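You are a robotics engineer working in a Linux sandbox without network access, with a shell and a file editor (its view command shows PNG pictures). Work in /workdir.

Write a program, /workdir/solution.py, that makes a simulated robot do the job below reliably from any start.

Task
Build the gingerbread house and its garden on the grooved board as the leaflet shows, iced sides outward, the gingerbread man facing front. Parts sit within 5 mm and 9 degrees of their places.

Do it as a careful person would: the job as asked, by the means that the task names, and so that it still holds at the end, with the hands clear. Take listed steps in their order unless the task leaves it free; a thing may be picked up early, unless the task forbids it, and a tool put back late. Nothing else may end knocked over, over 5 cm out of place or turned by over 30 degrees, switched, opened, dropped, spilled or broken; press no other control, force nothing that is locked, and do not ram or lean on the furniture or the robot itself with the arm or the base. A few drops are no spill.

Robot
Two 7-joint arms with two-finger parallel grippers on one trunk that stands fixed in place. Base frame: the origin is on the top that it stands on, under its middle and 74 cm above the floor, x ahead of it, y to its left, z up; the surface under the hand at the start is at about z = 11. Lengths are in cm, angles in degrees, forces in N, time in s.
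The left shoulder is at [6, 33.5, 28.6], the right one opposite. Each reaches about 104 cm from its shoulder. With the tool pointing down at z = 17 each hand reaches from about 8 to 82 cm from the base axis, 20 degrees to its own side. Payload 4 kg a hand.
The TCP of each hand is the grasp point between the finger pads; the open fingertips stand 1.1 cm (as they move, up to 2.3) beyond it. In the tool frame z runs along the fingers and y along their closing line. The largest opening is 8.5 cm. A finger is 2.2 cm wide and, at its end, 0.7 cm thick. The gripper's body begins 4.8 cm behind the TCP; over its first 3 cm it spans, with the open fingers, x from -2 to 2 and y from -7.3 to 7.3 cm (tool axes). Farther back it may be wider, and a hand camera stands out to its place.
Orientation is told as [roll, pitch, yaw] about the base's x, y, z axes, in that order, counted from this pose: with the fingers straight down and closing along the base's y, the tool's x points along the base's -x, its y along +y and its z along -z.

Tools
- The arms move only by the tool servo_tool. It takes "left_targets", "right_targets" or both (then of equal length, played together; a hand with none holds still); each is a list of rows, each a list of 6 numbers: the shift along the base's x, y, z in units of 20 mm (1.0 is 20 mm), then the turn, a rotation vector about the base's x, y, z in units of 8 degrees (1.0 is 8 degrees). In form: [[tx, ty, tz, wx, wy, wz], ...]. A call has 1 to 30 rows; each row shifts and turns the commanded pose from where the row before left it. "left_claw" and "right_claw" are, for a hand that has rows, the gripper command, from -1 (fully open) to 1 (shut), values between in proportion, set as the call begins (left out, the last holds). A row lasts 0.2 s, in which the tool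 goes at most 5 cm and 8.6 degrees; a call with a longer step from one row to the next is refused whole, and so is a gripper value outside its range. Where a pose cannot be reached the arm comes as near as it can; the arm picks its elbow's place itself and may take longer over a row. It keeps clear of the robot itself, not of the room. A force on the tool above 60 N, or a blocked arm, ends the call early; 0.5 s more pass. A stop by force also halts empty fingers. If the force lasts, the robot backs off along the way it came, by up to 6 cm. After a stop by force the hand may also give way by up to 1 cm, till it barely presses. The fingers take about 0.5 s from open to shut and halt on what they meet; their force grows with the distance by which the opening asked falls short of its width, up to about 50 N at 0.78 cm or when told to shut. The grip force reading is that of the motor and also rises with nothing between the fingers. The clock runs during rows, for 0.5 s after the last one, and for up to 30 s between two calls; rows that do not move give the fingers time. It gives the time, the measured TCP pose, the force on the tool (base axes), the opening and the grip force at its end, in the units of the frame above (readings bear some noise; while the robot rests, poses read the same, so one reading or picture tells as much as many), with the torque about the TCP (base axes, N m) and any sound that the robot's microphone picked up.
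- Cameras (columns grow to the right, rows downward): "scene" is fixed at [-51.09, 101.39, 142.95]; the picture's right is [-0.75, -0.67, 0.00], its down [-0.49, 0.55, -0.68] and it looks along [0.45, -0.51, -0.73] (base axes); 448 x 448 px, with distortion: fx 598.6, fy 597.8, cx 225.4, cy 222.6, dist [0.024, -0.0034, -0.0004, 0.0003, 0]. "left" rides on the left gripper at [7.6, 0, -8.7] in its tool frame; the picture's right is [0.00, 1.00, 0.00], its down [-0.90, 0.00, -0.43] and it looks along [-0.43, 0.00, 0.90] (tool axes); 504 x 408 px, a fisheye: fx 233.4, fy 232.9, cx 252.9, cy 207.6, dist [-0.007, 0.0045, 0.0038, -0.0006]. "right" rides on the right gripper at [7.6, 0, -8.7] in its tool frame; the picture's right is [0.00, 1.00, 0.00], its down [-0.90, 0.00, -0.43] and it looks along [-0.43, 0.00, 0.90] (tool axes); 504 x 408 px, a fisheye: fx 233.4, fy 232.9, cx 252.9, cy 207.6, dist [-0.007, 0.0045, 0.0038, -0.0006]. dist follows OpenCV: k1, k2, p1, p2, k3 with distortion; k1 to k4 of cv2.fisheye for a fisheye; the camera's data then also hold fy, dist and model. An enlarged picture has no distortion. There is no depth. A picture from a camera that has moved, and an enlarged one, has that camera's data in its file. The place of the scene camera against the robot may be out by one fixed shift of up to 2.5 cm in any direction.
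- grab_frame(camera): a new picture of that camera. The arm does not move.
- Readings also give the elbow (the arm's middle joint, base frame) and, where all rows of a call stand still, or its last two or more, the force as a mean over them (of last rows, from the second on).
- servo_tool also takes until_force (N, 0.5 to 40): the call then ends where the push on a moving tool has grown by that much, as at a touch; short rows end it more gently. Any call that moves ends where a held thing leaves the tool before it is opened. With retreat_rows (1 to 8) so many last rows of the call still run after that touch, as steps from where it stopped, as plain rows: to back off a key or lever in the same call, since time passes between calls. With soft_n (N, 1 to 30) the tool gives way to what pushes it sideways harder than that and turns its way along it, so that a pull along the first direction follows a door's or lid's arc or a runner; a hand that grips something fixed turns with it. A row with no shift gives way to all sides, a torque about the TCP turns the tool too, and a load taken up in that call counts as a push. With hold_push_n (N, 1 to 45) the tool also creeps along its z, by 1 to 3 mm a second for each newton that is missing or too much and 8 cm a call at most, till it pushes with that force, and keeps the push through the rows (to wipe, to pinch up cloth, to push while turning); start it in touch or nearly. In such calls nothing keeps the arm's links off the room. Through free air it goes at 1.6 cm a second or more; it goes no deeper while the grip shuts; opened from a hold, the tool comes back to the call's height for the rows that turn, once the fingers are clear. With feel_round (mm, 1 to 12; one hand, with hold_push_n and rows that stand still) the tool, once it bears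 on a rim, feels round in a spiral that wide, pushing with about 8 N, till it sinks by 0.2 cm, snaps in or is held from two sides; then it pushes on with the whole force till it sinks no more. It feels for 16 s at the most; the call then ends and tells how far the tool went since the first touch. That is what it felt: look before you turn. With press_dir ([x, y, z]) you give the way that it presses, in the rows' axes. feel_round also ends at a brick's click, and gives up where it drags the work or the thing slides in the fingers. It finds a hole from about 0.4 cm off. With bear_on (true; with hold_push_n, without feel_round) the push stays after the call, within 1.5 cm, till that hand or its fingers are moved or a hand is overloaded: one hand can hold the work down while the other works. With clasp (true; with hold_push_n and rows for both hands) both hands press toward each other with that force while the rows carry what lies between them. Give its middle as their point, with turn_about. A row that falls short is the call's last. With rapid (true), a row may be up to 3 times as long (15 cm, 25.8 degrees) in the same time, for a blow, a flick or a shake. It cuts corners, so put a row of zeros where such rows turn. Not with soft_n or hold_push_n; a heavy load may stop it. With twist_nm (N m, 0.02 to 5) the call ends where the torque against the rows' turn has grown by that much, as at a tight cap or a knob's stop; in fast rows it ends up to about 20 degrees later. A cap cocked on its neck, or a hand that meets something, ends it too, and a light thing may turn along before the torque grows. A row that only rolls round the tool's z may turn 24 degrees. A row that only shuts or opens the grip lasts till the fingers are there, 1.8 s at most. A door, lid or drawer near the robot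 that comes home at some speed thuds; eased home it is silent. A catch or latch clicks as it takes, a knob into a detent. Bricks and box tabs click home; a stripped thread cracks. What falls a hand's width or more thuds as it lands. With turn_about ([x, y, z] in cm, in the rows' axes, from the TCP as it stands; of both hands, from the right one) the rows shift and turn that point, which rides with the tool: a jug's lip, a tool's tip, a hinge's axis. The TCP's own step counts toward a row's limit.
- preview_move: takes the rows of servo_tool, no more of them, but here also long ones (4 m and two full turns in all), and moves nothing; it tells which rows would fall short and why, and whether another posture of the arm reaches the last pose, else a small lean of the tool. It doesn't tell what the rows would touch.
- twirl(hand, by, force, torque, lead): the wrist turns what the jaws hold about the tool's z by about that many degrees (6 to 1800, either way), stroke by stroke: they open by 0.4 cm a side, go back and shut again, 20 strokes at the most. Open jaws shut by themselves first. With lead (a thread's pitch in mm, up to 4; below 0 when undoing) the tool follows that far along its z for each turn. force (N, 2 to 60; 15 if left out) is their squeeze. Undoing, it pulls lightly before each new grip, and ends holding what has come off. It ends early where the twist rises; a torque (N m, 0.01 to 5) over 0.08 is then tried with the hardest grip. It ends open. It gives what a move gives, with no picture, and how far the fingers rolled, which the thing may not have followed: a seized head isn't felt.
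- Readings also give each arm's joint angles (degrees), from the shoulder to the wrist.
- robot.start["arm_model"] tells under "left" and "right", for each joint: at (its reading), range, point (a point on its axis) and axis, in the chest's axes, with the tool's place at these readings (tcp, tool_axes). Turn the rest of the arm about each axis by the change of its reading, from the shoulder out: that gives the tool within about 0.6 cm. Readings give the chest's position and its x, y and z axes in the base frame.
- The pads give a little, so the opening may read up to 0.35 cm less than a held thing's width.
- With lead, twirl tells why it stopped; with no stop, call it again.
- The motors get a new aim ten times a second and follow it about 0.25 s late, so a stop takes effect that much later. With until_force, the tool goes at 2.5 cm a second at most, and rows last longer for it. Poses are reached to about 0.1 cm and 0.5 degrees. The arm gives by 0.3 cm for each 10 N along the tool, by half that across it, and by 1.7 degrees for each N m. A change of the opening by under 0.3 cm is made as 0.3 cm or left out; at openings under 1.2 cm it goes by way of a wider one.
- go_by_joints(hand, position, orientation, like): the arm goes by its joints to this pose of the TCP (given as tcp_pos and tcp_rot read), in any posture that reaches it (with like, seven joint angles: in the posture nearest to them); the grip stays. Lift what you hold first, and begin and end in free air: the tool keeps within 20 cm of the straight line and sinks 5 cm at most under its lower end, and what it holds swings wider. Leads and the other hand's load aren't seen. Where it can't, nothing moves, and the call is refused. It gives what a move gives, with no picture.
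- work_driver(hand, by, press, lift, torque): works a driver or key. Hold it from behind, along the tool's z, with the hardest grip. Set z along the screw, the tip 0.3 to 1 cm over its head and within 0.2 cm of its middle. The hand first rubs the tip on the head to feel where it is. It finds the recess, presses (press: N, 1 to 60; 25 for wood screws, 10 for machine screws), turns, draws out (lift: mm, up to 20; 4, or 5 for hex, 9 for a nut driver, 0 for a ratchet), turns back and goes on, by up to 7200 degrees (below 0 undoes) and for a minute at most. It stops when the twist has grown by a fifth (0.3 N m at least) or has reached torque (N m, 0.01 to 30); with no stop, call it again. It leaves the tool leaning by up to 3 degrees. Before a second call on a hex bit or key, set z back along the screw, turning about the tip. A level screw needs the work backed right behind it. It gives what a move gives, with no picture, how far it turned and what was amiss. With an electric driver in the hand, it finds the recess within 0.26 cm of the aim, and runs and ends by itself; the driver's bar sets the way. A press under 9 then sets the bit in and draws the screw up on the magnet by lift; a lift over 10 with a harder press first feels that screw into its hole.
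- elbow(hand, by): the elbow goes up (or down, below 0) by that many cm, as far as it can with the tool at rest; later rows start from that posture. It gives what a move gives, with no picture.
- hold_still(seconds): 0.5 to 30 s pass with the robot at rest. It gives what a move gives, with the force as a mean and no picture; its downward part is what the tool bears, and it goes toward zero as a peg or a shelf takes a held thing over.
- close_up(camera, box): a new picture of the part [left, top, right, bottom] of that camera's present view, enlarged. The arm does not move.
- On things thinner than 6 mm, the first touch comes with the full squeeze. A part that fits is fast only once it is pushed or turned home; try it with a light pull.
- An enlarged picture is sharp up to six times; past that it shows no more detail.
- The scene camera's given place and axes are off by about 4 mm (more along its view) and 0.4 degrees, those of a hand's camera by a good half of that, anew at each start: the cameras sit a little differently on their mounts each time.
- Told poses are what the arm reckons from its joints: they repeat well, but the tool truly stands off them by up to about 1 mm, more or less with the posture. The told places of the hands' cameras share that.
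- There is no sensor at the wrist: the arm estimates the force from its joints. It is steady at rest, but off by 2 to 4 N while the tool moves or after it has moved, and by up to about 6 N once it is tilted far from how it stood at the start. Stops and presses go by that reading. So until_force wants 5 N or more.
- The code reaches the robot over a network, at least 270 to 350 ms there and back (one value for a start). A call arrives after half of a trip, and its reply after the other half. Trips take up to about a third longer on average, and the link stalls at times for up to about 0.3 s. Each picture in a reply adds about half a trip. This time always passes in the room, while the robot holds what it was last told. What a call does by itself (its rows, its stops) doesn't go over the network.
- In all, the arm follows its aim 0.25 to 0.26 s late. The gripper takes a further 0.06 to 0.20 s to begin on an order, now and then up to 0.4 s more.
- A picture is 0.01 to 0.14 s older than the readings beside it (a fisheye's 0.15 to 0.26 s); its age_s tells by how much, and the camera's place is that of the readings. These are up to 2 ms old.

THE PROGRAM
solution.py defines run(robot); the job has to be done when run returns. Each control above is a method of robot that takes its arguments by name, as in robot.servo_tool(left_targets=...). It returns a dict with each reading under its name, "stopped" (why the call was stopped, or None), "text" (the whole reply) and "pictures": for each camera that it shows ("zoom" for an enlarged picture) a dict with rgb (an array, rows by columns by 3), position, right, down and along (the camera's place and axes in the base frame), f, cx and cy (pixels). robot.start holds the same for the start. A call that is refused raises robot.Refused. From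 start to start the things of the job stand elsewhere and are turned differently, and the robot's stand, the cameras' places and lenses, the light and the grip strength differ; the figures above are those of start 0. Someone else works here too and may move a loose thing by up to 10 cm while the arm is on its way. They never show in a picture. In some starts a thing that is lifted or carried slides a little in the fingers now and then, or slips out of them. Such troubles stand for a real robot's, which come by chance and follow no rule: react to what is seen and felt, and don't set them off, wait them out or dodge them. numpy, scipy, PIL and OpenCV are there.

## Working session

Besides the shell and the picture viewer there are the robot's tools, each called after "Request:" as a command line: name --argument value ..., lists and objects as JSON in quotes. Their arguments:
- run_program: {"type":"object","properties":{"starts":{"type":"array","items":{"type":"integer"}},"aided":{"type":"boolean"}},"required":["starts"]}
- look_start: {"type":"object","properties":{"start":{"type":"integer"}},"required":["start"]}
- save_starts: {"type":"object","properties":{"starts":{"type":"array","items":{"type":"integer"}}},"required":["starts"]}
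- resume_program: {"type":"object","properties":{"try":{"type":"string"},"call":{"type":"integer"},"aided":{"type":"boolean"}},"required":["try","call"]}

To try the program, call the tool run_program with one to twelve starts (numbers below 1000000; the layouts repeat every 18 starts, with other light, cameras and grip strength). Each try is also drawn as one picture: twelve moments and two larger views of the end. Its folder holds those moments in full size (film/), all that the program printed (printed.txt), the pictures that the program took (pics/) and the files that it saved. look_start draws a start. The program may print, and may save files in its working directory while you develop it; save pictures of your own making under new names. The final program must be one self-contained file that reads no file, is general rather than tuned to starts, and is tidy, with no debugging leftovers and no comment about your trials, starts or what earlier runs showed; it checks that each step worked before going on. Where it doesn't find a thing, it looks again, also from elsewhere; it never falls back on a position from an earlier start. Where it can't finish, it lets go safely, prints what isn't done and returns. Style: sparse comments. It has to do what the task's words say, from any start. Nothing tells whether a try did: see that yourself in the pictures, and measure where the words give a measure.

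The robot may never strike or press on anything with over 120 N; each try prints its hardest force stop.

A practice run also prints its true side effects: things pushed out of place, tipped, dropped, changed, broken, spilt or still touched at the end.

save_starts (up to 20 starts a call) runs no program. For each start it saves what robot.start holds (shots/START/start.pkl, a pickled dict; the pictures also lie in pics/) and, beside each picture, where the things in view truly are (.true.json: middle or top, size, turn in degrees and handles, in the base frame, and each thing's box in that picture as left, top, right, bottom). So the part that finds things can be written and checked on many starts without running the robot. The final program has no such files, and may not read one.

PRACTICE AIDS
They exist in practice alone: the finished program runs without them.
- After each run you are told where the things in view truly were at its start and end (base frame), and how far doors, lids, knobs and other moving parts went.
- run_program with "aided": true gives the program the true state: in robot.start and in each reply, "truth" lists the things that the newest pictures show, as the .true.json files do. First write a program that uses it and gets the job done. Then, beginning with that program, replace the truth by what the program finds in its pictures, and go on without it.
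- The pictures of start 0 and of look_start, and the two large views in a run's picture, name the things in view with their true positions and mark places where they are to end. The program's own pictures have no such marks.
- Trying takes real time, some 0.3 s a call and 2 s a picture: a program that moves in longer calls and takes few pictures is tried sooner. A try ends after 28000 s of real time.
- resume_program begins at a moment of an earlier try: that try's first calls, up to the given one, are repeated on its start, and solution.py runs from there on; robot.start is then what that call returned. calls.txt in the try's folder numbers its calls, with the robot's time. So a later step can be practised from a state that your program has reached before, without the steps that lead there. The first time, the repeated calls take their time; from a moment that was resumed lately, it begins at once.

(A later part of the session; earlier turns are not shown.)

```bash
cd /workdir; cat src/m2_vision.py src/m3_arm.py
```

```text
# ---------------------------------------------------------------- vision

MOUNT = shift(7.57, 0.0, -8.73) @ turn("y", -25.49) @ turn("z", 90)

COLOURS = {
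    "white": lambda r, g, b: np.minimum(np.minimum(r, g), b),
    "biscuit": lambda r, g, b: (2 * r - g - b) / (r + g + b + 0.12),
    "red": lambda r, g, b: (r - 2 * g + b) / (r + g + b + 0.12),
}


class View:
    """A picture with its lens and the place of its camera."""

    def __init__(self, picture, mount=MOUNT):
        axes = np.transpose([picture[key] for key in ("right", "down", "along")])
        self.tool = frame(Rotation.from_matrix(axes).as_matrix(), picture["position"]) @ inverse(MOUNT)
        self.pose = self.tool @ mount
        self.rgb = np.float32(picture["rgb"]) / 255
        self.size = np.array(self.rgb.shape[1::-1])
        self.focal = np.array([picture["f"], picture.get("fy", picture["f"])])
        self.centre = np.array([picture["cx"], picture["cy"]]) - 0.5
        self.fisheye = picture["dist"] if picture.get("model") == "fisheye" else None
        self.rim = np.full(self.rgb.shape[:2], self.fisheye is not None, np.uint8)
        cv2.circle(self.rim, self.centre.astype(int).tolist(), self.size[0] // 2 - 8, 0, -1)
        self.hidden, self.own, self.layers = self.rim, [], {}

    def project(self, points):
        local = (points - self.pose[:3, 3]) @ self.pose[:3, :3]
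        if self.fisheye is None:
            return local[..., :2] / np.maximum(local[..., 2:], 0.5) * self.focal + self.centre
        radius = np.linalg.norm(local[..., :2], axis=-1, keepdims=True) + 1e-9
        angle = np.arctan2(radius, local[..., 2:])
        bent = angle * np.polyval([*self.fisheye[::-1], 1.0], np.minimum(angle, 1.3) ** 2)
        return local[..., :2] / radius * bent * self.focal + self.centre

    def scale(self, points):
        """Pixels to the centimetre at the points."""
        return self.focal[0] / np.linalg.norm(points - self.pose[:3, 3], axis=-1)

    def layer(self, colour):
        if colour not in self.layers:
            self.layers[colour] = COLOURS[colour](*cv2.split(cv2.GaussianBlur(self.rgb, (0, 0), 0.8)))
        return self.layers[colour]

    def paint(self, polygons, pose, depth=np.inf):
        mask = np.zeros_like(self.rim)
        points = carry(pose, np.concatenate(polygons))
        sight = points - self.pose[:3, 3]
        ahead = (sight @ self.pose[:3, 2] > 1.0) & (np.linalg.norm(sight, axis=1) < depth)
        pixels = np.round(np.clip(self.project(points), -4000, 4000) * 8).astype(np.int32)
        ends = np.cumsum([len(polygon) for polygon in polygons])
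        for first, last in zip([0, *ends], ends):
            if ahead[first:last].any():
                cv2.fillPoly(mask, [pixels[first:last][ahead[first:last]]], 1, shift=3)
        return mask

    def hide(self, solids, margin=3, part=None):
        """Leaves out the robot and the solids, which are (shape, pose) pairs, from now on.

        What lies behind the part stays in, unless it has the part's colour.
        """
        mask = self.rim.copy()
        for shape, pose in [*self.own, *solids]:
            depth = np.inf
            if part and shape.colour != part.shape.colour:
                depth = np.linalg.norm(carry(part.pose, part.shape.corners) - self.pose[:3, 3], axis=1).max() + 0.5
            mask |= self.paint(shape.faces, pose, depth)
        self.hidden = cv2.dilate(mask, np.ones((2 * margin + 1, 2 * margin + 1), np.uint8))
        return self

    def free(self, pixels):
        x, y = np.round(np.clip(pixels, 0, self.size - 1)).astype(int).T
        return ((pixels > 3) & (pixels < self.size - 4)).all(-1) & (self.hidden[y, x] == 0).T


def sample(image, pixels):
    pixels = np.float32(pixels)
    return cv2.remap(image, pixels[..., 0], pixels[..., 1], cv2.INTER_LINEAR, borderMode=cv2.BORDER_REPLICATE)


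def visible_outline(view, shape, pose, floor=-1.0):
    """Outline points above the floor, in the shape's frame, that the view can show, with pixels and normals."""
    points, along, outward = shape.outline(carry(inverse(pose), view.pose[:3, 3]))
    pixels = view.project(carry(pose, points))
    tangent = unit(view.project(carry(pose, points + 0.01 * along)) - pixels)
    normal = np.c_[-tangent[:, 1], tangent[:, 0]]
    normal *= np.sign(((view.project(carry(pose, points + 0.01 * outward)) - pixels) * normal).sum(1))[:, None]
    keep = view.free(pixels) & (points[:, 2] > floor)
    if keep.any() and shape.cover:
        keep &= sample(view.paint(shape.cover, pose), (pixels + 2.5 * normal)[None])[0] == 0
    return points[keep], pixels[keep], normal[keep]


def edge_offsets(image, pixels, normal, reach):
    """How far along each normal the image falls most steeply, and by how much."""
    steps = np.arange(-np.ceil(reach) - 2, np.ceil(reach) + 2.1, 0.5)
    profile = sample(image, pixels[:, None] + steps[None, :, None] * normal[:, None])
    fall, steps = profile[:, :-6] - profile[:, 6:], steps[3:-3]
    best = np.argmax(fall * np.exp(-0.35 * (steps / reach) ** 2), axis=1)
    rows, inner = np.arange(len(best)), np.clip(best, 1, len(steps) - 2)
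    before, peak, after = (fall[rows, inner + k] for k in (-1, 0, 1))
    fraction = np.clip(0.5 * (before - after) / np.minimum(before - 2 * peak + after, -1e-6), -1.5, 1.5)
    return steps[inner] + 0.5 * fraction, np.where(best == inner, peak, 0.0)


Fit = namedtuple("Fit", "pose expected found share covariance")


def fit(shape, pose, views, doubt, reaches, axes=np.eye(4), prior=None, floor=-1.0):
    """Fits the shape's outline to the views' edges, which are sought within each of the reaches in turn.

    doubt is that of the prior pose, in cm and degrees along the axes, which are a pose in the shape's frame.
    Blur makes edges swell, so each view's swell is fitted too.
    """
    def moved(six):
        return pose @ axes @ nudge(six) @ inverse(axes)

    prior = pose if prior is None else prior
    stiffness = 1.0 / np.r_[doubt[:3], np.radians(doubt[3:]), np.full(len(views), 0.3)]
    swell = np.zeros(len(views))
    for reach in reaches:
        matches = []
        for index, view in enumerate(views):
            points, pixels, normal = visible_outline(view, shape, pose, floor)
            if len(points):
                width = max(2.0, reach * view.scale(carry(pose, shape.middle)))
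                offset, contrast = edge_offsets(view.layer(shape.colour), pixels, normal, width)
                weight = np.clip((contrast - 0.04) / 0.1, 0.0, 1.0)
                matches.append((index, points, normal, (pixels * normal).sum(1) + offset, weight, width))
        for _ in range(4):
            rows, errors = [np.diag(stiffness)], [-stiffness * np.r_[difference(prior @ axes, pose @ axes), swell]]
            probes = [pose] + [moved(1e-4 * axis) for axis in np.eye(6)]
            expected = found = 0
            for index, points, normal, goal, weight, width in matches:
                values = (views[index].project(np.array([carry(probe, points) for probe in probes])) * normal).sum(2)
                error = goal - values[0] - swell[index]
                trust = np.sqrt(weight) / (1 + (error / max(0.8, 0.3 * width)) ** 2) / 1.5
                slopes = np.c_[(values[1:] - values[0]).T / 1e-4, np.eye(len(views))[[index] * len(points)]]
                rows.append(slopes * trust[:, None])
                errors.append(error * trust)
                expected += len(points)
                found += int(((np.abs(error) < max(1.2, 0.6 * width)) & (weight > 0.3)).sum())
            system = np.vstack(rows)
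            covariance = np.linalg.inv(system.T @ system)
            step = covariance @ system.T @ np.concatenate(errors)
            pose, swell = moved(step[:6]), swell + step[6:]
    return Fit(pose, expected, found, found / max(expected, 1), covariance[:6, :6])


def search(slab, views, region, yaws, count=1, cell=0.4):
    """The best level poses for the slab's top in a region (x0, x1, y0, y1), as (contrast, pose) pairs."""
    border = np.ceil(slab.radius + np.abs(slab.middle[:2]).max())
    xs, ys = (np.arange(low - border, high + border, cell) for low, high in np.reshape(region, (2, 2)))
    grid = np.stack(np.meshgrid(xs, ys, slab.rims[0, 2], indexing="ij"), -1)[:, :, 0]
    total, weight = np.zeros((2, *grid.shape[:2]), np.float32)
    for view in views:
        pixels = view.project(grid)
        share = view.free(pixels) * view.scale(grid) ** 2
        total += share * sample(view.layer(slab.colour), pixels)
        weight += share
    seen = np.float32(weight > 0)
    image = total / np.maximum(weight, 1e-6)
    half = int(border / cell)
    scores = []
    for yaw in yaws:
        means = []
        for depth in (-0.55, 0.45):
            cells = np.round(carry(turn("z", yaw), slab.rims[:, :3] + depth * slab.rims[:, 6:]) / cell).astype(int)
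            kernel = np.zeros((2 * half + 1, 2 * half + 1), np.float32)
            np.add.at(kernel, (cells[:, 0] + half, cells[:, 1] + half), 1 / len(cells))
            means.append([cv2.filter2D(layer, -1, kernel)[half:-half, half:-half] for layer in (image, seen)])
        (inside, inner), (outside, outer) = means
        contrast = inside / np.maximum(inner, 1e-3) - outside / np.maximum(outer, 1e-3)
        scores.append(contrast * np.clip(2 * np.minimum(inner, outer) - 0.6, 0.0, 1.0))
    best, which = np.max(scores, axis=0), np.argmax(scores, axis=0)
    found = []
    for _ in range(count):
        i, j = np.unravel_index(np.argmax(best), best.shape)
        found.append((best[i, j], shift(xs[i + half], ys[j + half]) @ turn("z", yaws[which[i, j]])))
        cv2.circle(best, (int(j), int(i)), int(0.7 * slab.radius / cell), -1.0, -1)
    return found


def calibrate(views, board):
    """The cameras' true mounts and the board's pose, from each hand's views of the board."""
    sightings = []
    for index, hand in enumerate(HANDS):
        for view in views[hand]:
            seen = fit(BOARD, board, [view], [1, 1, 1, 1, 1, 2], [1.0, 0.6, 0.4, 0.25, 0.2])
            if seen.found > 100 and seen.share > 0.6:
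                noise = seen.covariance + np.diag(np.repeat([0.04, 0.0015], 3) ** 2)
                weights = np.linalg.inv(np.linalg.cholesky(noise))
                sightings.append((index, view.tool, inverse(view.pose) @ seen.pose, weights))
    doubt = np.r_[np.tile(np.repeat([0.2, 0.005], 3), 2), 2.0, 2.0, 0.03, 0.0007, 0.0007, 0.1]

    def errors(x):
        *mounts, place = (base @ nudge(six) for base, six in zip((MOUNT, MOUNT, board), x.reshape(3, 6)))
        return np.concatenate([weights @ difference(place, tool @ mounts[index] @ seen)
                               for index, tool, seen, weights in sightings] + [x / doubt])

    solution = least_squares(errors, np.zeros(18), x_scale=doubt).x.reshape(3, 6)
    return {hand: MOUNT @ nudge(six) for hand, six in zip(HANDS, solution)}, level(board @ nudge(solution[2]))


# ---------------------------------------------------------------- arms

DOWN = turn("y", 180)
BALL_RADII = np.array([5.0, 7.5, 7.5, 6.0] + [6.0] * 7)


def hand_at(position, yaw, lean=0.0):
    """A tool pose with the fingers down, then leaned so that its camera looks farther out."""
    return shift(*position) @ turn("z", yaw) @ turn("y", -lean) @ DOWN


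def paced(keys, pace=1.0):
    """Poses a row apart along the keys, easing in and out."""
    steps = [stride(a, b) for a, b in zip(keys, keys[1:])]
    lengths = [max(np.linalg.norm(s[:3]) / 4.6, np.degrees(np.linalg.norm(s[3:])) / 8.0, 1e-6) for s in steps]
    marks = np.r_[0.0, np.cumsum(lengths)] / pace
    shares = np.ones(int(np.ceil(marks[-1] + 0.999)))
    shares[[0, -1]] = 0.5
    places = np.interp(np.cumsum(shares) / shares.sum() * marks[-1], marks, np.arange(len(keys)))
    starts = np.minimum(places.astype(int), len(keys) - 2)
    return [blend(keys[i], keys[i + 1], place - i) for i, place in zip(starts, places)]


class Arm:
    """The kinematics of one arm, with joint angles in degrees."""

    def __init__(self, hand, start):
        model = start["arm_model"][hand]
        chest = frame(np.transpose(start["chest axes"]), start["chest position"])
        self.side, self.at, self.limits = SIDE[hand], np.array(model["at"]), np.array(model["range"])
        self.points = carry(chest, model["point"])
        self.axes = unit(np.array(model["axis"]) @ chest[:3, :3].T)
        self.tool = chest @ frame(Rotation.from_matrix(np.transpose(model["tool_axes"])).as_matrix(), model["tcp"])
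        self.shoulder = self.points[1]
        self.links = np.linalg.norm(np.diff([*self.points[1::2], self.tool[:3, 3]], axis=0), axis=1)

    def forward(self, joints):
        motion, points, axes = np.eye(4), np.empty((7, 3)), np.empty((7, 3))
        for i, angle in enumerate(np.radians(joints - self.at)):
            points[i], axes[i] = carry(motion, self.points[i]), motion[:3, :3] @ self.axes[i]
            rotation = rodrigues(self.axes[i] * angle)
            motion = motion @ frame(rotation, self.points[i] - rotation @ self.points[i])
        return motion @ self.tool, points, axes

    def posture(self, tool):
        """Roughly the joint angles that reach the pose with the elbow at its highest."""
        upper, fore, hand = self.links
        x, y, z = tool[:3, 3] - hand * tool[:3, 2] - self.shoulder
        bend = np.arccos(np.clip((x * x + y * y + z * z - upper ** 2 - fore ** 2) / (2 * upper * fore), -1, 1))
        swing = np.arctan2(y, x)
        pitch = np.arctan2(np.hypot(x, y), z) - np.arctan2(fore * np.sin(bend), upper + fore * np.cos(bend))
        wrist = (rodrigues([0, 0, swing]) @ rodrigues([0, pitch + bend, 0])).T @ tool[:3, :3] * [-1, -1, 1]
        roll, flex = np.arctan2(wrist[1, 2], wrist[0, 2]), np.arccos(np.clip(wrist[2, 2], -1, 1))
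        twist = np.arctan2(wrist[2, 1], -wrist[2, 0])
        return np.degrees([-self.side * swing, pitch, 0.0, bend, self.side * roll, flex, self.side * twist])

    def slack(self, joints):
        """Degrees to the nearest joint limit, stretched elbow or straight wrist."""
        limits = np.minimum(joints - self.limits[:, 0], self.limits[:, 1] - joints).min()
        return min(limits, joints[3] - 15.0, abs(joints[5]) - 8.0)

    def toward(self, joints, goal):
        """The least change of the joints that reaches the goal, as the servo makes it."""
        for _ in range(2):
            tool, points, axes = self.forward(joints)
            jacobian = np.vstack([np.cross(axes, tool[:3, 3] - points).T, axes.T])
            joints = joints + np.degrees(np.linalg.lstsq(jacobian, stride(tool, goal), rcond=None)[0])
        return joints

    def follow(self, joints, poses, slack):
        """The postures along the poses, or None if the arm can't get through them with so much slack."""
        trail, least = [joints], min(slack, self.slack(joints) - 0.5)
        for goal in poses:
            trail.append(self.toward(trail[-1], goal))
            if self.slack(trail[-1]) < least or np.abs(trail[-1] - trail[-2]).max() > 35.0:
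                return None
        return trail

    def sweep(self, joints, goal):
        """Poses from a posture to the goal that go round the arm's own base, folded in, and unwind the wrist."""
        start, end = self.forward(joints)[0], self.toward(self.posture(goal), goal)
        poses = []
        for fraction in np.linspace(0.0, 1.0, 13)[1:-1]:
            shares = np.full(7, fraction)
            shares[1::2] += np.sign(end[3] - joints[3]) * fraction * (1.0 - fraction)
            poses.append(self.forward(joints + shares * (end - joints))[0])
            poses[-1][2, 3] = start[2, 3] + shares[1] * (goal[2, 3] - start[2, 3])
        return poses + [goal]

    def links_in_view(self, joints):
        points = self.forward(joints)[1]
        along = unit(points[3] - points[1])
        across = unit(np.cross(along, [1.0, 0.0, 0.01]))
        upper_arm = frame(np.c_[across, np.cross(along, across), along], points[1])
        return [(COLUMN, shift(*self.points[0, :2])), (UPPER_ARM, upper_arm)]

    def balls(self, joints):
        """Centres of the balls that cover the hand, the forearm and the upper arm."""
        tool, points, _ = self.forward(joints)
        hand = carry(tool, [(0, 0, -1), (0, 0, -8), (4, 0, -14), (0, 0, -23)])
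        return np.r_[hand, np.linspace(points[5], points[3], 4), np.linspace(points[3], points[1], 5)[1:-1]]


class Rig:
    """The robot, moved by poses. aims holds the poses that the hands were last told."""

    def __init__(self, robot):
        self.robot = robot
        self.arms = {hand: Arm(hand, robot.start) for hand in HANDS}
        self.lenses = {hand: View(robot.start["pictures"][hand]) for hand in HANDS}
        self.mounts = dict.fromkeys(HANDS, MOUNT)
        self.read(robot.start)
        self.aims = dict(self.tools)

    def read(self, reply):
        self.stopped = reply["stopped"]
        self.joints, self.opening, self.squeeze, self.force = (
            {hand: np.array(reply[f"{hand}_{key}"]) for hand in HANDS}
            for key in ("joint angles", "opening", "gripper_force", "wrist_force"))
        self.tools = {
            hand: frame(Rotation.from_euler("xyz", reply[f"{hand}_tcp_rot"], degrees=True).as_matrix(),
                        reply[f"{hand}_tcp_pos"]) @ DOWN for hand in HANDS}

    def call(self, control, **arguments):
        try:
            self.read(getattr(self.robot, control)(**arguments))
        except self.robot.Refused as refusal:
            raise Trouble(f"a move was refused: {refusal}") from refusal

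    def at(self, hand, goal):
        return close(self.tools[hand], goal, 0.5)

    def move(self, paths, openings=None, rest=0, **options):
        """Plays the hands' poses together, a row each, and then rests for so many rows."""
        openings = openings or {}
        count = max(map(len, paths.values()), default=0) + rest
        rows = {}
        for hand in {*paths, *openings}:
            poses = [self.aims[hand], *paths.get(hand, [])]
            poses += poses[-1:] * (count + 1 - len(poses))
            rows[hand] = np.array([stride(a, b) for a, b in zip(poses, poses[1:])]) / np.repeat([2, np.radians(8)], 3)
        options.update({f"{hand}_claw": float(1 - 2 * min(gap, WIDEST) / WIDEST) for hand, gap in openings.items()})
        for chunk in np.array_split(np.arange(count), -(-count // 30)):
            self.call("servo_tool", **{f"{hand}_targets": rows[hand][chunk].round(5).tolist() for hand in rows},
                      **options)
            options = {key: value for key, value in options.items() if not key.endswith("claw")}
            if self.stopped:
                self.aims.update({hand: self.tools[hand] for hand in rows})
                return
        for hand, path in paths.items():
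            if path:
                self.aims[hand] = blend(path[-1], self.tools[hand], 0.2 if self.at(hand, path[-1]) else 1.0)

    def jump(self, hand, tool):
        """Goes to the pose by the joints, which also brings the elbow back to the top."""
        angles = Rotation.from_matrix((tool @ DOWN)[:3, :3]).as_euler("xyz", degrees=True)
        self.call("go_by_joints", hand=hand, position=tool[:3, 3].tolist(), orientation=angles.tolist(),
                  like=self.arms[hand].posture(tool).tolist())
        self.aims[hand] = self.tools[hand]

    def look(self, hand, points=None):
        """A picture of the hand's camera, enlarged to the points if they are given."""
        if points is None:
            picture = self.robot.grab_frame(camera=hand)["pictures"][hand]
        else:
            lens = self.lenses[hand]
            lens.pose = self.tools[hand] @ self.mounts[hand]
            pixels = lens.project(points)
            half = np.clip(np.ptp(pixels, axis=0).max() / 2 + 12, 42, 170)
            middle = np.clip((pixels.min(0) + pixels.max(0)) / 2, half, lens.size - half)
            window = np.r_[middle - half, middle + half].astype(int).tolist()
            picture = self.robot.close_up(camera=hand, box=window)["pictures"]["zoom"]
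        view = View(picture, self.mounts[hand])
        self.tools[hand] = view.tool
        view.own = self.body(hand)
        return view.hide([])

    def body(self, camera):
        """The solids of the robot that can come into that hand's pictures."""
        hands = [(gripper(round(float(self.opening[hand]), 1), hand != camera), self.tools[hand]) for hand in HANDS]
        return hands + [link for hand in HANDS for link in self.arms[hand].links_in_view(self.joints[hand])]
```

```bash
cd /workdir; cat src/m4_scene.py
```

```text
# ---------------------------------------------------------------- scene

ON_BOTH_RACKS = [("wall", 3.2, -5.0), ("lower tree", -4.6, -10.0), ("upper tree", 4.6, -10.0), ("fence", 4.0, -15.0)]
ON_RACK = {"left": [("doorway gable", 0.0, 0.0), ("door", -6.8, -5.0)] + ON_BOTH_RACKS,
           "right": [("plain gable", 0.0, 0.0), ("man", -6.2, -5.0)] + ON_BOTH_RACKS}
LOOSE = {"roof": 2, "chimney": 1, "post": 2}
LEAST_CONTRAST = {"roof": 0.14, "chimney": 0.2, "post": 0.14}
LEAST_SHARE = {"roof": 0.7, "chimney": 0.65, "post": 0.3}
STANDING = [1.0, 1.0, 0.03, 0.1, 0.1, 4.0]


class Part:
    """home is the table, a hand's name for the rack on that side, or the board; place is set once it is built in."""

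    def __init__(self, kind, pose, home="table"):
        self.kind, self.shape, self.pose, self.home = kind, SHAPES[kind], pose, home
        self.place = self.seen = None


class Scene:
    """What stands where on the table."""

    def __init__(self, arms):
        self.robot = [(MAST, np.eye(4))] + [(COLUMN, shift(*arm.points[0, :2])) for arm in arms.values()]
        self.board, self.leaflet, self.racks, self.parts = None, None, {}, []

    def part_solids(self, *without):
        return [(part.shape, part.pose) for part in self.parts if part not in without]

    def solids(self, *without):
        middle = shift(*self.table().reshape(2, 2).mean(1))
        fixed = [(BOARD, self.board), (LEAFLET, self.leaflet), (SURROUNDINGS, middle)]
        return self.robot + fixed + [(RACK, pose) for pose in self.racks.values()] + self.part_solids(*without)

    def table(self):
        x, y = np.mean([pose[:2, 3] for pose in self.racks.values()], axis=0)
        return np.array([x - 49.0, x + 31.0, y - 61.7, y + 61.7])

    def waiting(self, kind):
        return [part for part in self.parts if part.kind == kind and part.place is None]

    def missing(self, kind):
        return LOOSE.get(kind, 0) - sum(part.kind == kind for part in self.parts)

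    def find_fixtures(self, views):
        """Finds the board and the racks roughly; tells whether they were all seen."""
        (contrast, board), = search(BOARD, views, (10, 55, -30, 35), np.arange(-116.0, -63.0, 2.0))
        self.board = level(fit(BOARD, board, views, STANDING, [0.8, 0.5, 0.3]).pose)
        contrasts = [contrast]
        for hand in HANDS:
            x, y = self.board[:2, 3] + [10.0, SIDE[hand] * 30.0]
            (contrast, self.racks[hand]), = search(
                TOPS["rack"], views, (x - 12, x + 12, y - 10, y + 10), np.arange(-96.0, -83.0, 3.0))
            contrasts.append(contrast)
        return min(contrasts) > 0.1

    def measure_fixtures(self, views):
        self.parts = [Part(kind, self.racks[hand] @ shift(-SIDE[hand] * outward, back, 0.4), hand)
                      for hand in HANDS for kind, outward, back in ON_RACK[hand]]
        for hand in HANDS:
            self.measure_rack(hand, views, STANDING, [1.0, 0.6, 0.4, 0.3])
        x0, x1, y0, y1 = self.table()
        for view in views:
            view.hide([(BOARD, self.board), *((RACK, pose) for pose in self.racks.values()), *self.part_solids()])
        region = (x1 - 30, x1 - 12, (y0 + y1) / 2 - 12, (y0 + y1) / 2 + 12)
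        (_, self.leaflet), = search(TOPS["leaflet"], views, region, np.arange(-105.0, -74.0, 1.0))

    def measure_rack(self, hand, views, doubt, reaches):
        seen = fit(RACK, self.racks[hand], [view.hide(self.part_solids()) for view in views], doubt, reaches)
        if seen.found > 30 and seen.share > 0.5:
            change = level(seen.pose) @ inverse(self.racks[hand])
            self.racks[hand] = level(seen.pose)
            for part in self.parts:
                if part.home == hand:
                    part.pose = change @ part.pose

    def find_loose(self, kind, views, region, count):
        """Adds up to so many parts of that kind that stand in the region."""
        top, shape = TOPS[kind], TOPS[kind] if kind == "chimney" else SHAPES[kind]
        alike = [solid for solid in self.solids() if kind != "post" or solid[0] not in (BOARD, RACK, MAST)]
        for view in views:
            view.hide(alike, 1)
        yaws = np.arange(0.0, 180.0, {"roof": 6.0, "chimney": 15.0, "post": 180.0}[kind])
        found = []
        for contrast, pose in search(top, views, region, yaws, count + 3):
            if contrast > LEAST_CONTRAST[kind] and len(found) < count:
                seen = fit(shape, pose, views, STANDING, [0.7, 0.4, 0.25])
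                if seen.found >= 12 and seen.share > LEAST_SHARE[kind]:
                    found.append(Part(kind, level(seen.pose)))
        self.parts += found
        return found

    def find_on_board(self, part, views):
        """The fit of a part that has been let go on the board, where its foot is hidden and one end may have caught."""
        shape, hiding = (TOPS[part.kind], []) if part.kind == "chimney" else (part.shape, self.part_solids(part))
        views = [view.hide(hiding, part=part) for view in views]
        floor = TOP + 0.2 - part.pose[2, 3] if part.pose[2, 3] < TOP else -1.0
        starts = [part.pose] + [part.pose @ shift(z=0.6) @ turn("y", tilt) for tilt in (-9, 9) if part.kind == "fence"]
        return max((fit(shape, start, views, [0.3, 0.3, 0.3, 3.0, 3.0, 3.0], [0.8, 0.5, 0.3, 0.15],
                        shift(*part.shape.middle), floor=floor) for start in starts), key=lambda each: each.found)

    def find_again(self, part, view, near):
        """Measures a part's pose anew from above it or from near by; tells whether it may still be there."""
        if part.home == "table":
            self.parts.remove(part)
            found = self.find_loose(part.kind, [view], np.repeat(part.pose[:2, 3], 2) + [-12, 12, -12, 12], 1)
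            self.parts = [each for each in self.parts if each not in found] + [part]
            if found:
                part.pose = min((found[0].pose @ turn("z", yaw) for yaw in (0, 180)),
                                key=lambda pose: part.shape.miss(pose, part.pose))
                return True
        if part.home in HANDS and not near:
            self.measure_rack(part.home, [view], [0.3, 0.3, 0.03, 0.1, 0.1, 1.0], [0.5, 0.3, 0.2])
            return True
        view.hide(self.part_solids(part), part=part)
        seen = self.find_on_board(part, [view]) if part.home == "board" else fit(
            part.shape, part.pose, [view], [0.15, 0.2, 0.03, 0.3, 0.1, 0.4], [0.45, 0.3, 0.15],
            floor=1.4 if part.home in HANDS else -1.0)
        report("sighted", part, view, seen)
        if seen.share > 0.4:
            part.pose = seen.pose
        return seen.share > 0.3 or seen.expected < 15 or part.kind not in LOOSE
```

```bash
cd /workdir; cat src/m5_plan.py
```

```text
# ---------------------------------------------------------------- planning

Grasp = namedtuple("Grasp", "pose width ask wide play cost")
Place = namedtuple("Place", "poses hovers probes lowering")
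Route = namedtuple("Route", "poses over trail")
Plan = namedtuple("Plan", "hand part grasp place target")

FACE_GRIPS = {
    "wall": [(0.0, 6.4, 0.0), (0.0, 7.0, 0.4), (1.0, 7.0, 1.0), (1.8, 7.0, 1.8), (3.0, 6.4, 4.0)],
    "plain gable": [(0.0, 10.7, 0.0)],
    "doorway gable": [(0.0, 10.7, 0.0)],
    "door": [(0.0, 4.0, 0.0), (0.0, 4.5, 0.3), (0.4, 4.6, 0.8)],
    "lower tree": [(0.0, 6.6, 0.0), (0.0, 7.1, 0.3)],
    "upper tree": [(0.0, 8.15, 0.0)],
    "fence": [(0.0, 3.1, 0.0), (0.0, 3.5, 0.3), (1.44, 3.4, 1.0), (2.6, 3.4, 2.0)],
}
ROUGH = 20.0
RIM = TOP - SEAT


@cache
def grasps(kind):
    """Ways to hold a part: the tool's pose in the part's frame, the openings, and how the part can shift.

    The openings asked for squeeze with about 4 N. A ROUGH grasp only serves to set a part aside.
    """
    found = []

    def add(x, z, beyond, yaws, leans, width, ask, tilts, cost=0.0):
        play = np.array([0.4, 0.08, 0.4, tilts[0], 4.0, tilts[1]])
        for yaw, lean in itertools.product(yaws, sorted({sign * lean for lean in leans for sign in (-1, 1)})):
            pose = hand_at((x, 0.0, z), yaw, lean) @ shift(z=beyond + drawn_back(width) - TIP)
            found.append(Grasp(pose, width, ask, min(width + 1.3, WIDEST), play, cost + (lean / 22) ** 2))

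    for offset, z, cost in FACE_GRIPS.get(kind, []):
        for x in sorted({-offset, offset}):
            add(x, z, 1.35, (0, 180), (0, 8, 15, 22, 30, 37, 45), THICK, 0.62, (0.15, 0.15), cost)
    if kind == "fence":
        add(0.0, 2.9, 0.7, (90, 270), (0, 15, 30, 37, 45), 7.2, 7.12, (0.5, 1.0), ROUGH)
    elif kind == "man":
        add(0.0, 6.1, 0.6, (90, 270), (0, 15, 30), 2.0, 1.935, (1.5, 0.5))
    elif kind == "post":
        add(0.0, 5.1, 0.85, range(0, 360, 30), (0, 15, 30, 40), 1.68, 1.525, (3.0, 3.0))
    elif kind == "chimney":
        add(0.0, 3.9, 1.1, (0, 180), (0, 15, 30, 45), 2.8, 2.675, (1.5, 0.5))
        add(0.0, 3.9, 1.1, (90, 270), (0, 15, 30, 45), 4.0, 3.91, (1.5, 0.5), 0.5)
        add(0.0, 3.6, 0.3, (0, 180), (34, 38, 45, 55), 2.8, 2.675, (1.5, 0.5), ROUGH)
        add(0.0, 3.6, 0.3, (90, 270), (34, 38, 45, 55), 4.0, 3.91, (1.5, 0.5), ROUGH)
    elif kind == "roof":
        for lean, beyond in ((0, 0.58), (12, 0.45), (20, 0.33), (27, 0.24)):
            for yaw in range(0, 360, 15):
                add(0.0, 1.55, beyond, [yaw], [lean], 2.12, 2.015, (1.0, 1.5), abs(np.cos(np.radians(yaw))))
    return found


def groove(u, v, yaws, ahead=0.0):
    """A place that a part is lowered into from a hover. Offsets from it are poses in the board's axes.

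    The first probe ends in free air and the others past a rim that could stop the part.
    """
    hover, *probes, seated = (shift(0.0, -ahead, RIM + z) for z in (0.65, 0.25, -0.35, -0.6, -0.85, -1.1))
    return Place([shift(u, v, SEAT) @ turn("z", yaw) for yaw in yaws], [hover], probes, [seated])


def wall_groove(side):
    """A wall goes in clear of the back gable and then slides up to it."""
    place = groove(side * 5.15, 4.5, [side * 90], 0.35)
    return place._replace(lowering=place.lowering + [shift(0.0, 0.1, 0.1)])


def front_groove():
    """The front gable comes down ahead of the walls, so that it does not land on them."""
    place = groove(0.0, -1.14, [0])
    return place._replace(hovers=groove(0.0, 0.0, [], 0.35).hovers + place.hovers)


def corner_first(place, side, tilt, slide):
    """A long foot tips over a rim unfelt, so one corner goes in first and slides to the groove's end."""
    steps = [(0.35, 0.55, tilt), (0.35, -0.12, tilt), (-slide, -0.12, tilt), (-slide, -0.4, -0.4 * tilt),
             (-slide, -0.85, 0.0)]
    return place._replace(probes=[shift(side * u, 0.0, RIM + z) @ turn("y", -side * angle) for u, z, angle in steps])


def crossing(side):
    poses = [shift(side * 10.6, -4.8, SEAT + 1.3) @ turn("z", yaw) for yaw in (-90, 90)]
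    return Place(poses, [shift(z=7.0)], [shift(z=z) for z in (3.9, 3.15, 2.6, 2.2)], [shift(z=0.15)])


def slope(side):
    pose = shift(side * 3.49, 4.5, SEAT + 9.62) @ turn("y", side * 39.85)
    up, out = -side * pose[:3, 0], pose[:3, 2]
    return Place([pose, pose @ turn("z", 180)], [shift(*0.5 * up + 1.2 * out)], [],
                 [shift(*0.45 * up + 0.05 * out), shift(*0.05 * up)])


PLACES = {
    "plain gable": [corner_first(groove(0.0, 10.14, [180]), 1, 3.3, 0.28)],
    "wall": [wall_groove(-1), wall_groove(1)],
    "doorway gable": [corner_first(front_groove(), 1, 3.3, 0.28)],
    "door": [groove(-2.2, -3.39, [-90, 90])],
    "roof": [slope(-1), slope(1)],
    "chimney": [Place([shift(0.0, 7.5, SEAT + 12.0) @ turn("z", yaw) for yaw in (0, 180)],
                      [shift(z=1.05)], [], [shift(z=0.1)])],
    "lower tree": [groove(side * 10.6, -4.8, [0, 180]) for side in (-1, 1)],
    "upper tree": [crossing(-1), crossing(1)],
    "man": [groove(4.2, -6.0, [0])],
    "fence": [corner_first(groove(side * 8.5, -10.8, [0, 180]), side, 5.0, 0.12) for side in (-1, 1)],
    "post": [groove(side * 2.7, -10.8, range(0, 360, 30)) for side in (-1, 1)],
}
IN_RACK = groove(0.0, 0.0, [])
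ON_TABLE = Place([], [shift(z=1.0)], [], [shift(z=0.05)])
ELBOW_ROOM = Shape([rod(10.0, 0.0, 5.0)])


def ready(hand):
    return hand_at((42.0, SIDE[hand] * 19.0, 38.0), 180)


def backed(tool):
    return tool @ shift(z=-4.5)


def raised(tool):
    return shift(z=2.5) @ tool


def let_go(grasp):
    return round(min(grasp.width + 0.9, WIDEST), 1)


def hand_with(opening, part=None, held=None):
    """The solids of a hand and of the part that it holds, in the tool frame."""
    return [(gripper(opening), np.eye(4))] + ([(part.shape, held)] if part else [])


def room(keys, bodies, solids, enough=0.1):
    """The least clearance of the bodies on their way through the keys; less than enough ends the check."""
    least = 2.0
    for tool, (shape, pose) in itertools.product(keys[:1] + (paced(keys, 0.3) if keys[1:] else []), bodies):
        least = min(least, carry(tool @ pose, shape.corners)[:, 2].min(), clearance(shape, tool @ pose, solids))
        if least < enough:
            break
    return least


def after(joints, trip):
    return joints | {hand: route.trail[-1] for move in trip for hand, route in move.items()}


class Planner:
    """Chooses hand, grasp and place for a part, and finds clear routes for the hands.

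    spare widens all margins while a plan is chosen, so that it still holds when things turn out a little otherwise.
    """

    def __init__(self, arms, scene):
        self.arms, self.scene = arms, scene
        self.failures, self.spare = Counter(), 0.0

    # ---- poses

    def station(self):
        """Where a held part is shown to the other hand's camera."""
        return carry(self.scene.board, (0.0, -6.5, 22.5))

    def shown(self, part, held):
        tool = hand_at((0.0, 0.0, 0.0), 180)
        return shift(*(self.station() - carry(tool @ held, part.shape.middle))) @ tool

    def overhead(self):
        return hand_at(carry(self.scene.board, (0.0, -3.0, 25.0)), 180)

    def lookouts(self, hand):
        """Poses from which the hand's camera overlooks its side of the table."""
        side, rack = SIDE[hand], self.scene.racks[hand][:3, 3]
        return [hand_at(rack + [-7.0, side * 2.0, 32.0], side * 90), hand_at(rack + [-7.0, 0.0, 30.0], side * 270, 12),
                ready(hand), hand_at((40.0, side * 40.0, 32.0), 180 + side * 30, 15),
                hand_at((28.0, side * 12.0, 32.0), side * 40, 15)]

    def rests(self, hand):
        """Where the free hand can watch from, best first, and then where it only keeps out of the way."""
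        station, side, poses = self.station(), SIDE[hand], []
        best = np.degrees(np.arccos(np.clip((28.0 - station[0]) / 29.0, 0.0, 0.5)))
        for bearing, distance, height in ((best, 29, 13.5), (best, 38, 18), (40, 34, 24), (best + 20, 36, 20)):
            tool = hand_at((0.0, 0.0, 0.0), side * bearing + 180, 35 - (height - 13.5))
            eye = station + carry(turn("z", side * bearing), (distance, 0.0, height))
            poses.append(shift(*(eye - (tool @ MOUNT)[:3, 3])) @ tool)
        for bearing, distance in ((15, 36), (45, 28), (75, 26), (110, 26)):
            place = carry(shift(*self.arms[hand].shoulder) @ turn("z", side * bearing), (distance, 0.0, 14.0))
            poses.append(hand_at(place, side * bearing + 180))
        return [tool for tool in poses
                if self.strain(hand, tool) < np.inf and room([tool], hand_with(WIDEST), self.scene.solids()) > 1.5]

    def hover(self, plan, offset, held):
        """The tool's pose that holds the part at an offset from its place."""
        anchor = frame(self.scene.board[:3, :3], plan.target[:3, 3])
        return anchor @ offset @ inverse(anchor) @ plan.target @ inverse(held)

    def way_down(self, plan, held):
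        place = plan.place
        keys = [self.hover(plan, offset, held) for offset in place.hovers + place.probes[:-1] + place.lowering]
        return [raised(keys[0]), *keys]

    # ---- routes

    def apart(self, trails):
        """Whether the arms keep clear of each other as they run through their postures together."""
        for step in range(max(map(len, trails.values()))):
            left, right = (self.arms[hand].balls(trails[hand][:step + 1][-1]) for hand in HANDS)
            gaps = np.linalg.norm(left[:, None] - right, axis=2) - BALL_RADII - BALL_RADII[:, None]
            if gaps.min() < 0.5 + self.spare:
                return False
        return True

    def links_clear(self, hand, trail):
        """Whether the arm stays over the table and off the mast."""
        y0, y1 = self.scene.table()[2:]
        x, y, _ = np.concatenate([self.arms[hand].balls(joints)[4:] for joints in trail[::2]]).T
        return min(y.min() - y0 - 3.0, y1 + 11.0 - y.max(), np.hypot(x, y).min() - 8.0) > self.spare

    def follow(self, hand, joints, poses):
        return self.arms[hand].follow(joints, poses, 1.0 + 2.5 * self.spare)

    def strain(self, hand, tool):
        """A cost for the posture that reaches a pose; infinite if none does."""
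        arm = self.arms[hand]
        joints = arm.posture(tool)
        slack = arm.slack(joints)
        if slack < 1.0 + 2.0 * self.spare or abs(joints[0]) > 135.0:
            return np.inf
        return max(0.0, 15.0 - slack) / 8 + max(0.0, 60.0 - joints[3]) / 15 + (abs(joints[6]) + abs(joints[4])) / 200

    def escapes(self, hand, tool, bodies, solids, ceiling):
        """Poses above the ceiling that lie in a clear straight line from the tool's."""
        rise = ceiling - min(carry(tool @ pose, shape.corners)[:, 2].min() for shape, pose in bodies)
        if rise <= 0.0:
            return [tool]
        margin = min(0.5 + 0.3 * self.spare, room([tool], bodies, solids, -np.inf) - 0.2 + 0.1 * self.spare)
        ways = [(0.0, 0.0), *[tool[:2, 2] / tool[2, 2]] * int(-0.99 < tool[2, 2] < -0.4),
                *circle(0.6, corners=8), *circle(1.3, corners=8)]
        ends = (shift(x * rise, y * rise, rise) @ tool for x, y in ways)
        return list(itertools.islice((end for end in ends if self.strain(hand, end) < np.inf
                                      and room([tool, end], bodies, solids, margin) >= margin), 4))

    def route(self, hand, joints, lead, goals, bodies, without=None):
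        """A way through the lead poses, over the top of things and down through the goals, or None.

        Route.over counts the poses before the way down. The part given as without isn't in the way.
        """
        arm, solids = self.arms[hand], self.scene.solids(without)
        lead = [arm.forward(joints)[0], *lead]
        if len(lead + goals) == 2 and close(lead[0], goals[0], 1.0):
            return Route([], 0, [joints])
        opening, closing = (paced(keys, 0.35) if keys[1:] else [] for keys in (lead, goals))
        tops = [carry(part.pose, part.shape.corners)[:, 2].max() for part in self.scene.parts if part.place]
        for ceiling in (max([13.0, *tops]) + 2.0, 22.0, 29.0):
            firsts, lasts = (self.escapes(hand, tool, bodies, solids, ceiling) for tool in (lead[-1], goals[0]))
            for first in firsts * bool(lasts):
                rise = self.follow(hand, joints, opening + paced([lead[-1], first]))
                for last in lasts * bool(rise):
                    sweep = arm.sweep(rise[-1], last)
                    poses = opening + paced([lead[-1], first, *sweep])
                    descent = paced([last, goals[0]], 0.8) * (last is not goals[0]) + closing
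                    trail = self.follow(hand, joints, poses + descent)
                    if trail and self.links_clear(hand, trail) and all(
                            room([tool], bodies, solids) > 0.45 + 0.25 * self.spare for tool in paced([first, *sweep])):
                        return Route(poses + descent, len(poses), trail)
        return None

    def trip(self, joints, hand, route, onward=()):
        """Moves that take a hand along its route, and the other one clear of the postures that follow; or None.

        A move holds the routes that the hands run together.
        """
        other, ahead = OTHER[hand], [route.trail[-1], *onward]
        for rest in self.rests(other):
            way = self.apart({hand: ahead, other: [self.arms[other].posture(rest)]}) and self.route(
                other, joints[other], [], [rest], hand_with(WIDEST))
            if way and self.apart({hand: ahead, other: way.trail[-1:]}):
                own, others = {hand: route}, {other: way}
                for trip in ([own | others], [others, own], [own, others]):
                    if all(self.apart({each: move[each].trail if each in move else [after(joints, trip[:index])[each]]
                                       for each in HANDS}) for index, move in enumerate(trip)):
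                        return trip
        return None

    def stuck(self, hand, joints):
        return not any(self.route(hand, joints[hand], [], [rest], hand_with(WIDEST)) for rest in self.rests(hand)[::-1])

    def going(self, hand, joints, goal, bodies, without):
        route = self.route(hand, joints[hand], [], [goal], bodies, without)
        return route and self.trip(joints, hand, route)

    def fetching(self, plan, joints):
        """The trip to above the part, and the postures at the station with it (or just above its home); or None."""
        hand, part, grasp = plan[:3]
        tool, held = part.pose @ grasp.pose, inverse(grasp.pose)
        there = self.route(hand, joints[hand], [], [backed(tool), tool], hand_with(grasp.wide), part)
        goal = self.shown(part, held) if plan.place.poses else raised(tool)
        back = there and self.route(hand, there.trail[-1], [raised(tool)][:len(plan.place.poses)], [goal],
                                    hand_with(grasp.width, part, held), part)
        above = back and Route(there.poses[:there.over], there.over, there.trail[:there.over + 1])
        trip = above and self.trip(joints, hand, above, there.trail[there.over:] + back.trail)
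        return trip and (trip, after(joints, trip) | {hand: back.trail[-1]})

    def bringing(self, plan, joints, held):
        """The trip that brings the held part to the first hover over its place, or None."""
        hand, part, grasp = plan[:3]
        keys = self.way_down(plan, held)
        route = self.route(hand, joints[hand], [], keys[:2], hand_with(grasp.width, part, held), part)
        onward = route and self.follow(hand, route.trail[-1], paced([*keys[1:], backed(keys[-1])]))
        return onward and self.trip(joints, hand, route, onward)

    # ---- choosing

    def vacancies(self, kind):
        return [place for place in PLACES[kind] if all(part.place is not place for part in self.scene.parts)]

    def destinations(self, hand, part):
        """The part's free places on the board, as (cost, place, pose)."""
        return [((part.kind != "post") * 0.3 * rank, place, self.scene.board @ pose)
                for place in self.vacancies(part.kind) for rank, pose in enumerate(place.poses)]

    def asides(self, hand, part):
        """Places from which the part would be easier to take: its rack's far groove, or open spots on the table."""
        scene, solids = self.scene, self.scene.solids(part)
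        if part.home in HANDS:
            target = scene.racks[part.home] @ shift(z=0.4)
            free = clearance(part.shape, target, scene.part_solids()) > 1.0
            return [(0.0, IN_RACK, target)] * int(free)
        x0, x1, y0, y1 = scene.table() + [8, -8, 8, -8]
        spots = sorted((abs(np.hypot(*(self.arms[hand].shoulder[:2] - (x, y))) - 42.0) / 5, x, y)
                       for x in np.arange(max(x0, 10.0), x1, 4.0) for y in np.arange(y0, y1, 4.0))
        spots = itertools.islice((spot for spot in spots if clearance(ELBOW_ROOM, shift(*spot[1:]), solids) > 0), 4)
        return [(cost, ON_TABLE, shift(x, y) @ turn("z", heading(part.pose) + yaw))
                for cost, x, y in spots for yaw in range(0, 360, 45)] * (part.kind in LOOSE)

    def options(self, kind, destinations):
        """Plans for a part of that kind that the arms reach, with their costs."""
        for hand, part in itertools.product(HANDS, self.scene.waiting(kind)):
            def cost(pose, grasp):
                across = SIDE[hand] * carry(inverse(self.scene.board), pose[:3, 3])[0]
                return np.clip(across / 5, 0.0, 3.0) + self.strain(hand, pose @ grasp.pose)

            ends = destinations(hand, part)
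            for grasp in grasps(kind):
                first = grasp.cost + cost(part.pose, grasp) + 3.0 * self.failures[hand, id(part), id(grasp)]
                for extra, place, target in ends * int(first < np.inf):
                    total = first + extra + cost(target, grasp)
                    if total < np.inf and not (place.poses and grasp.cost >= ROUGH):
                        yield total, Plan(hand, part, grasp, place, target)

    def pick_room(self, plan):
        tool, solids = plan.part.pose @ plan.grasp.pose, self.scene.solids(plan.part)
        return min(room([tool, backed(tool)], hand_with(plan.grasp.wide), solids),
                   room([tool, raised(tool)], hand_with(plan.grasp.width), solids))

    def put_room(self, plan):
        keys, solids = self.way_down(plan, inverse(plan.grasp.pose)), self.scene.solids(plan.part)
        return min(room([keys[-1], backed(keys[-1])], hand_with(let_go(plan.grasp)), solids),
                   room(keys[::-1], hand_with(plan.grasp.width), solids))

    def in_sight(self, plan):
        """Whether the hand's camera has a free view of the part at its place."""
        eye = (plan.target @ plan.grasp.pose @ MOUNT)[:3, 3]
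        ray = np.linspace(eye, carry(plan.target, plan.part.shape.middle), 50)[:-8]
        return all(shape.gap(carry(inverse(pose), ray)) > 0.0 for shape, pose in self.scene.part_solids(plan.part))

    def choose(self, options, joints):
        """The easiest plan with room to spare, else with less, and its first trip; None if there is none."""
        options, known = sorted(options, key=lambda option: option[0]), {}

        def once(key, work, *arguments):
            if (work, key) not in known:
                known[work, key] = work(*arguments)
            return known[work, key]

        for margin, surcharge in ((0.5, 2.5), (0.3, 5.0), (0.12, 9.0), (0.12, np.inf)):
            for cost, plan in options:
                pick = plan.hand, id(plan.part), id(plan.grasp)
                put = *pick, id(plan.target)
                if cost > options[0][0] + surcharge:
                    break
                if surcharge < np.inf and not once(put, self.in_sight, plan):
                    continue
                if once(pick, self.pick_room, plan) >= margin and once(put, self.put_room, plan) >= margin:
                    fetch = once(pick, self.fetching, plan, joints)
                    if fetch and once(put, self.bringing, plan, fetch[1], inverse(plan.grasp.pose)):
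                        return plan, fetch[0]
        return None

    def plan(self, kind, joints, destinations, spare=1.0):
        self.spare = spare
        chosen = not any(self.stuck(hand, joints) for hand in HANDS) and self.choose(
            self.options(kind, destinations), joints)
        self.spare = 0.0
        return chosen

    def warily(self, work, *arguments):
        """The work's result with wide margins, or else with narrow ones."""
        self.spare = 1.0
        result = work(*arguments)
        self.spare = 0.0
        return result or work(*arguments)
```

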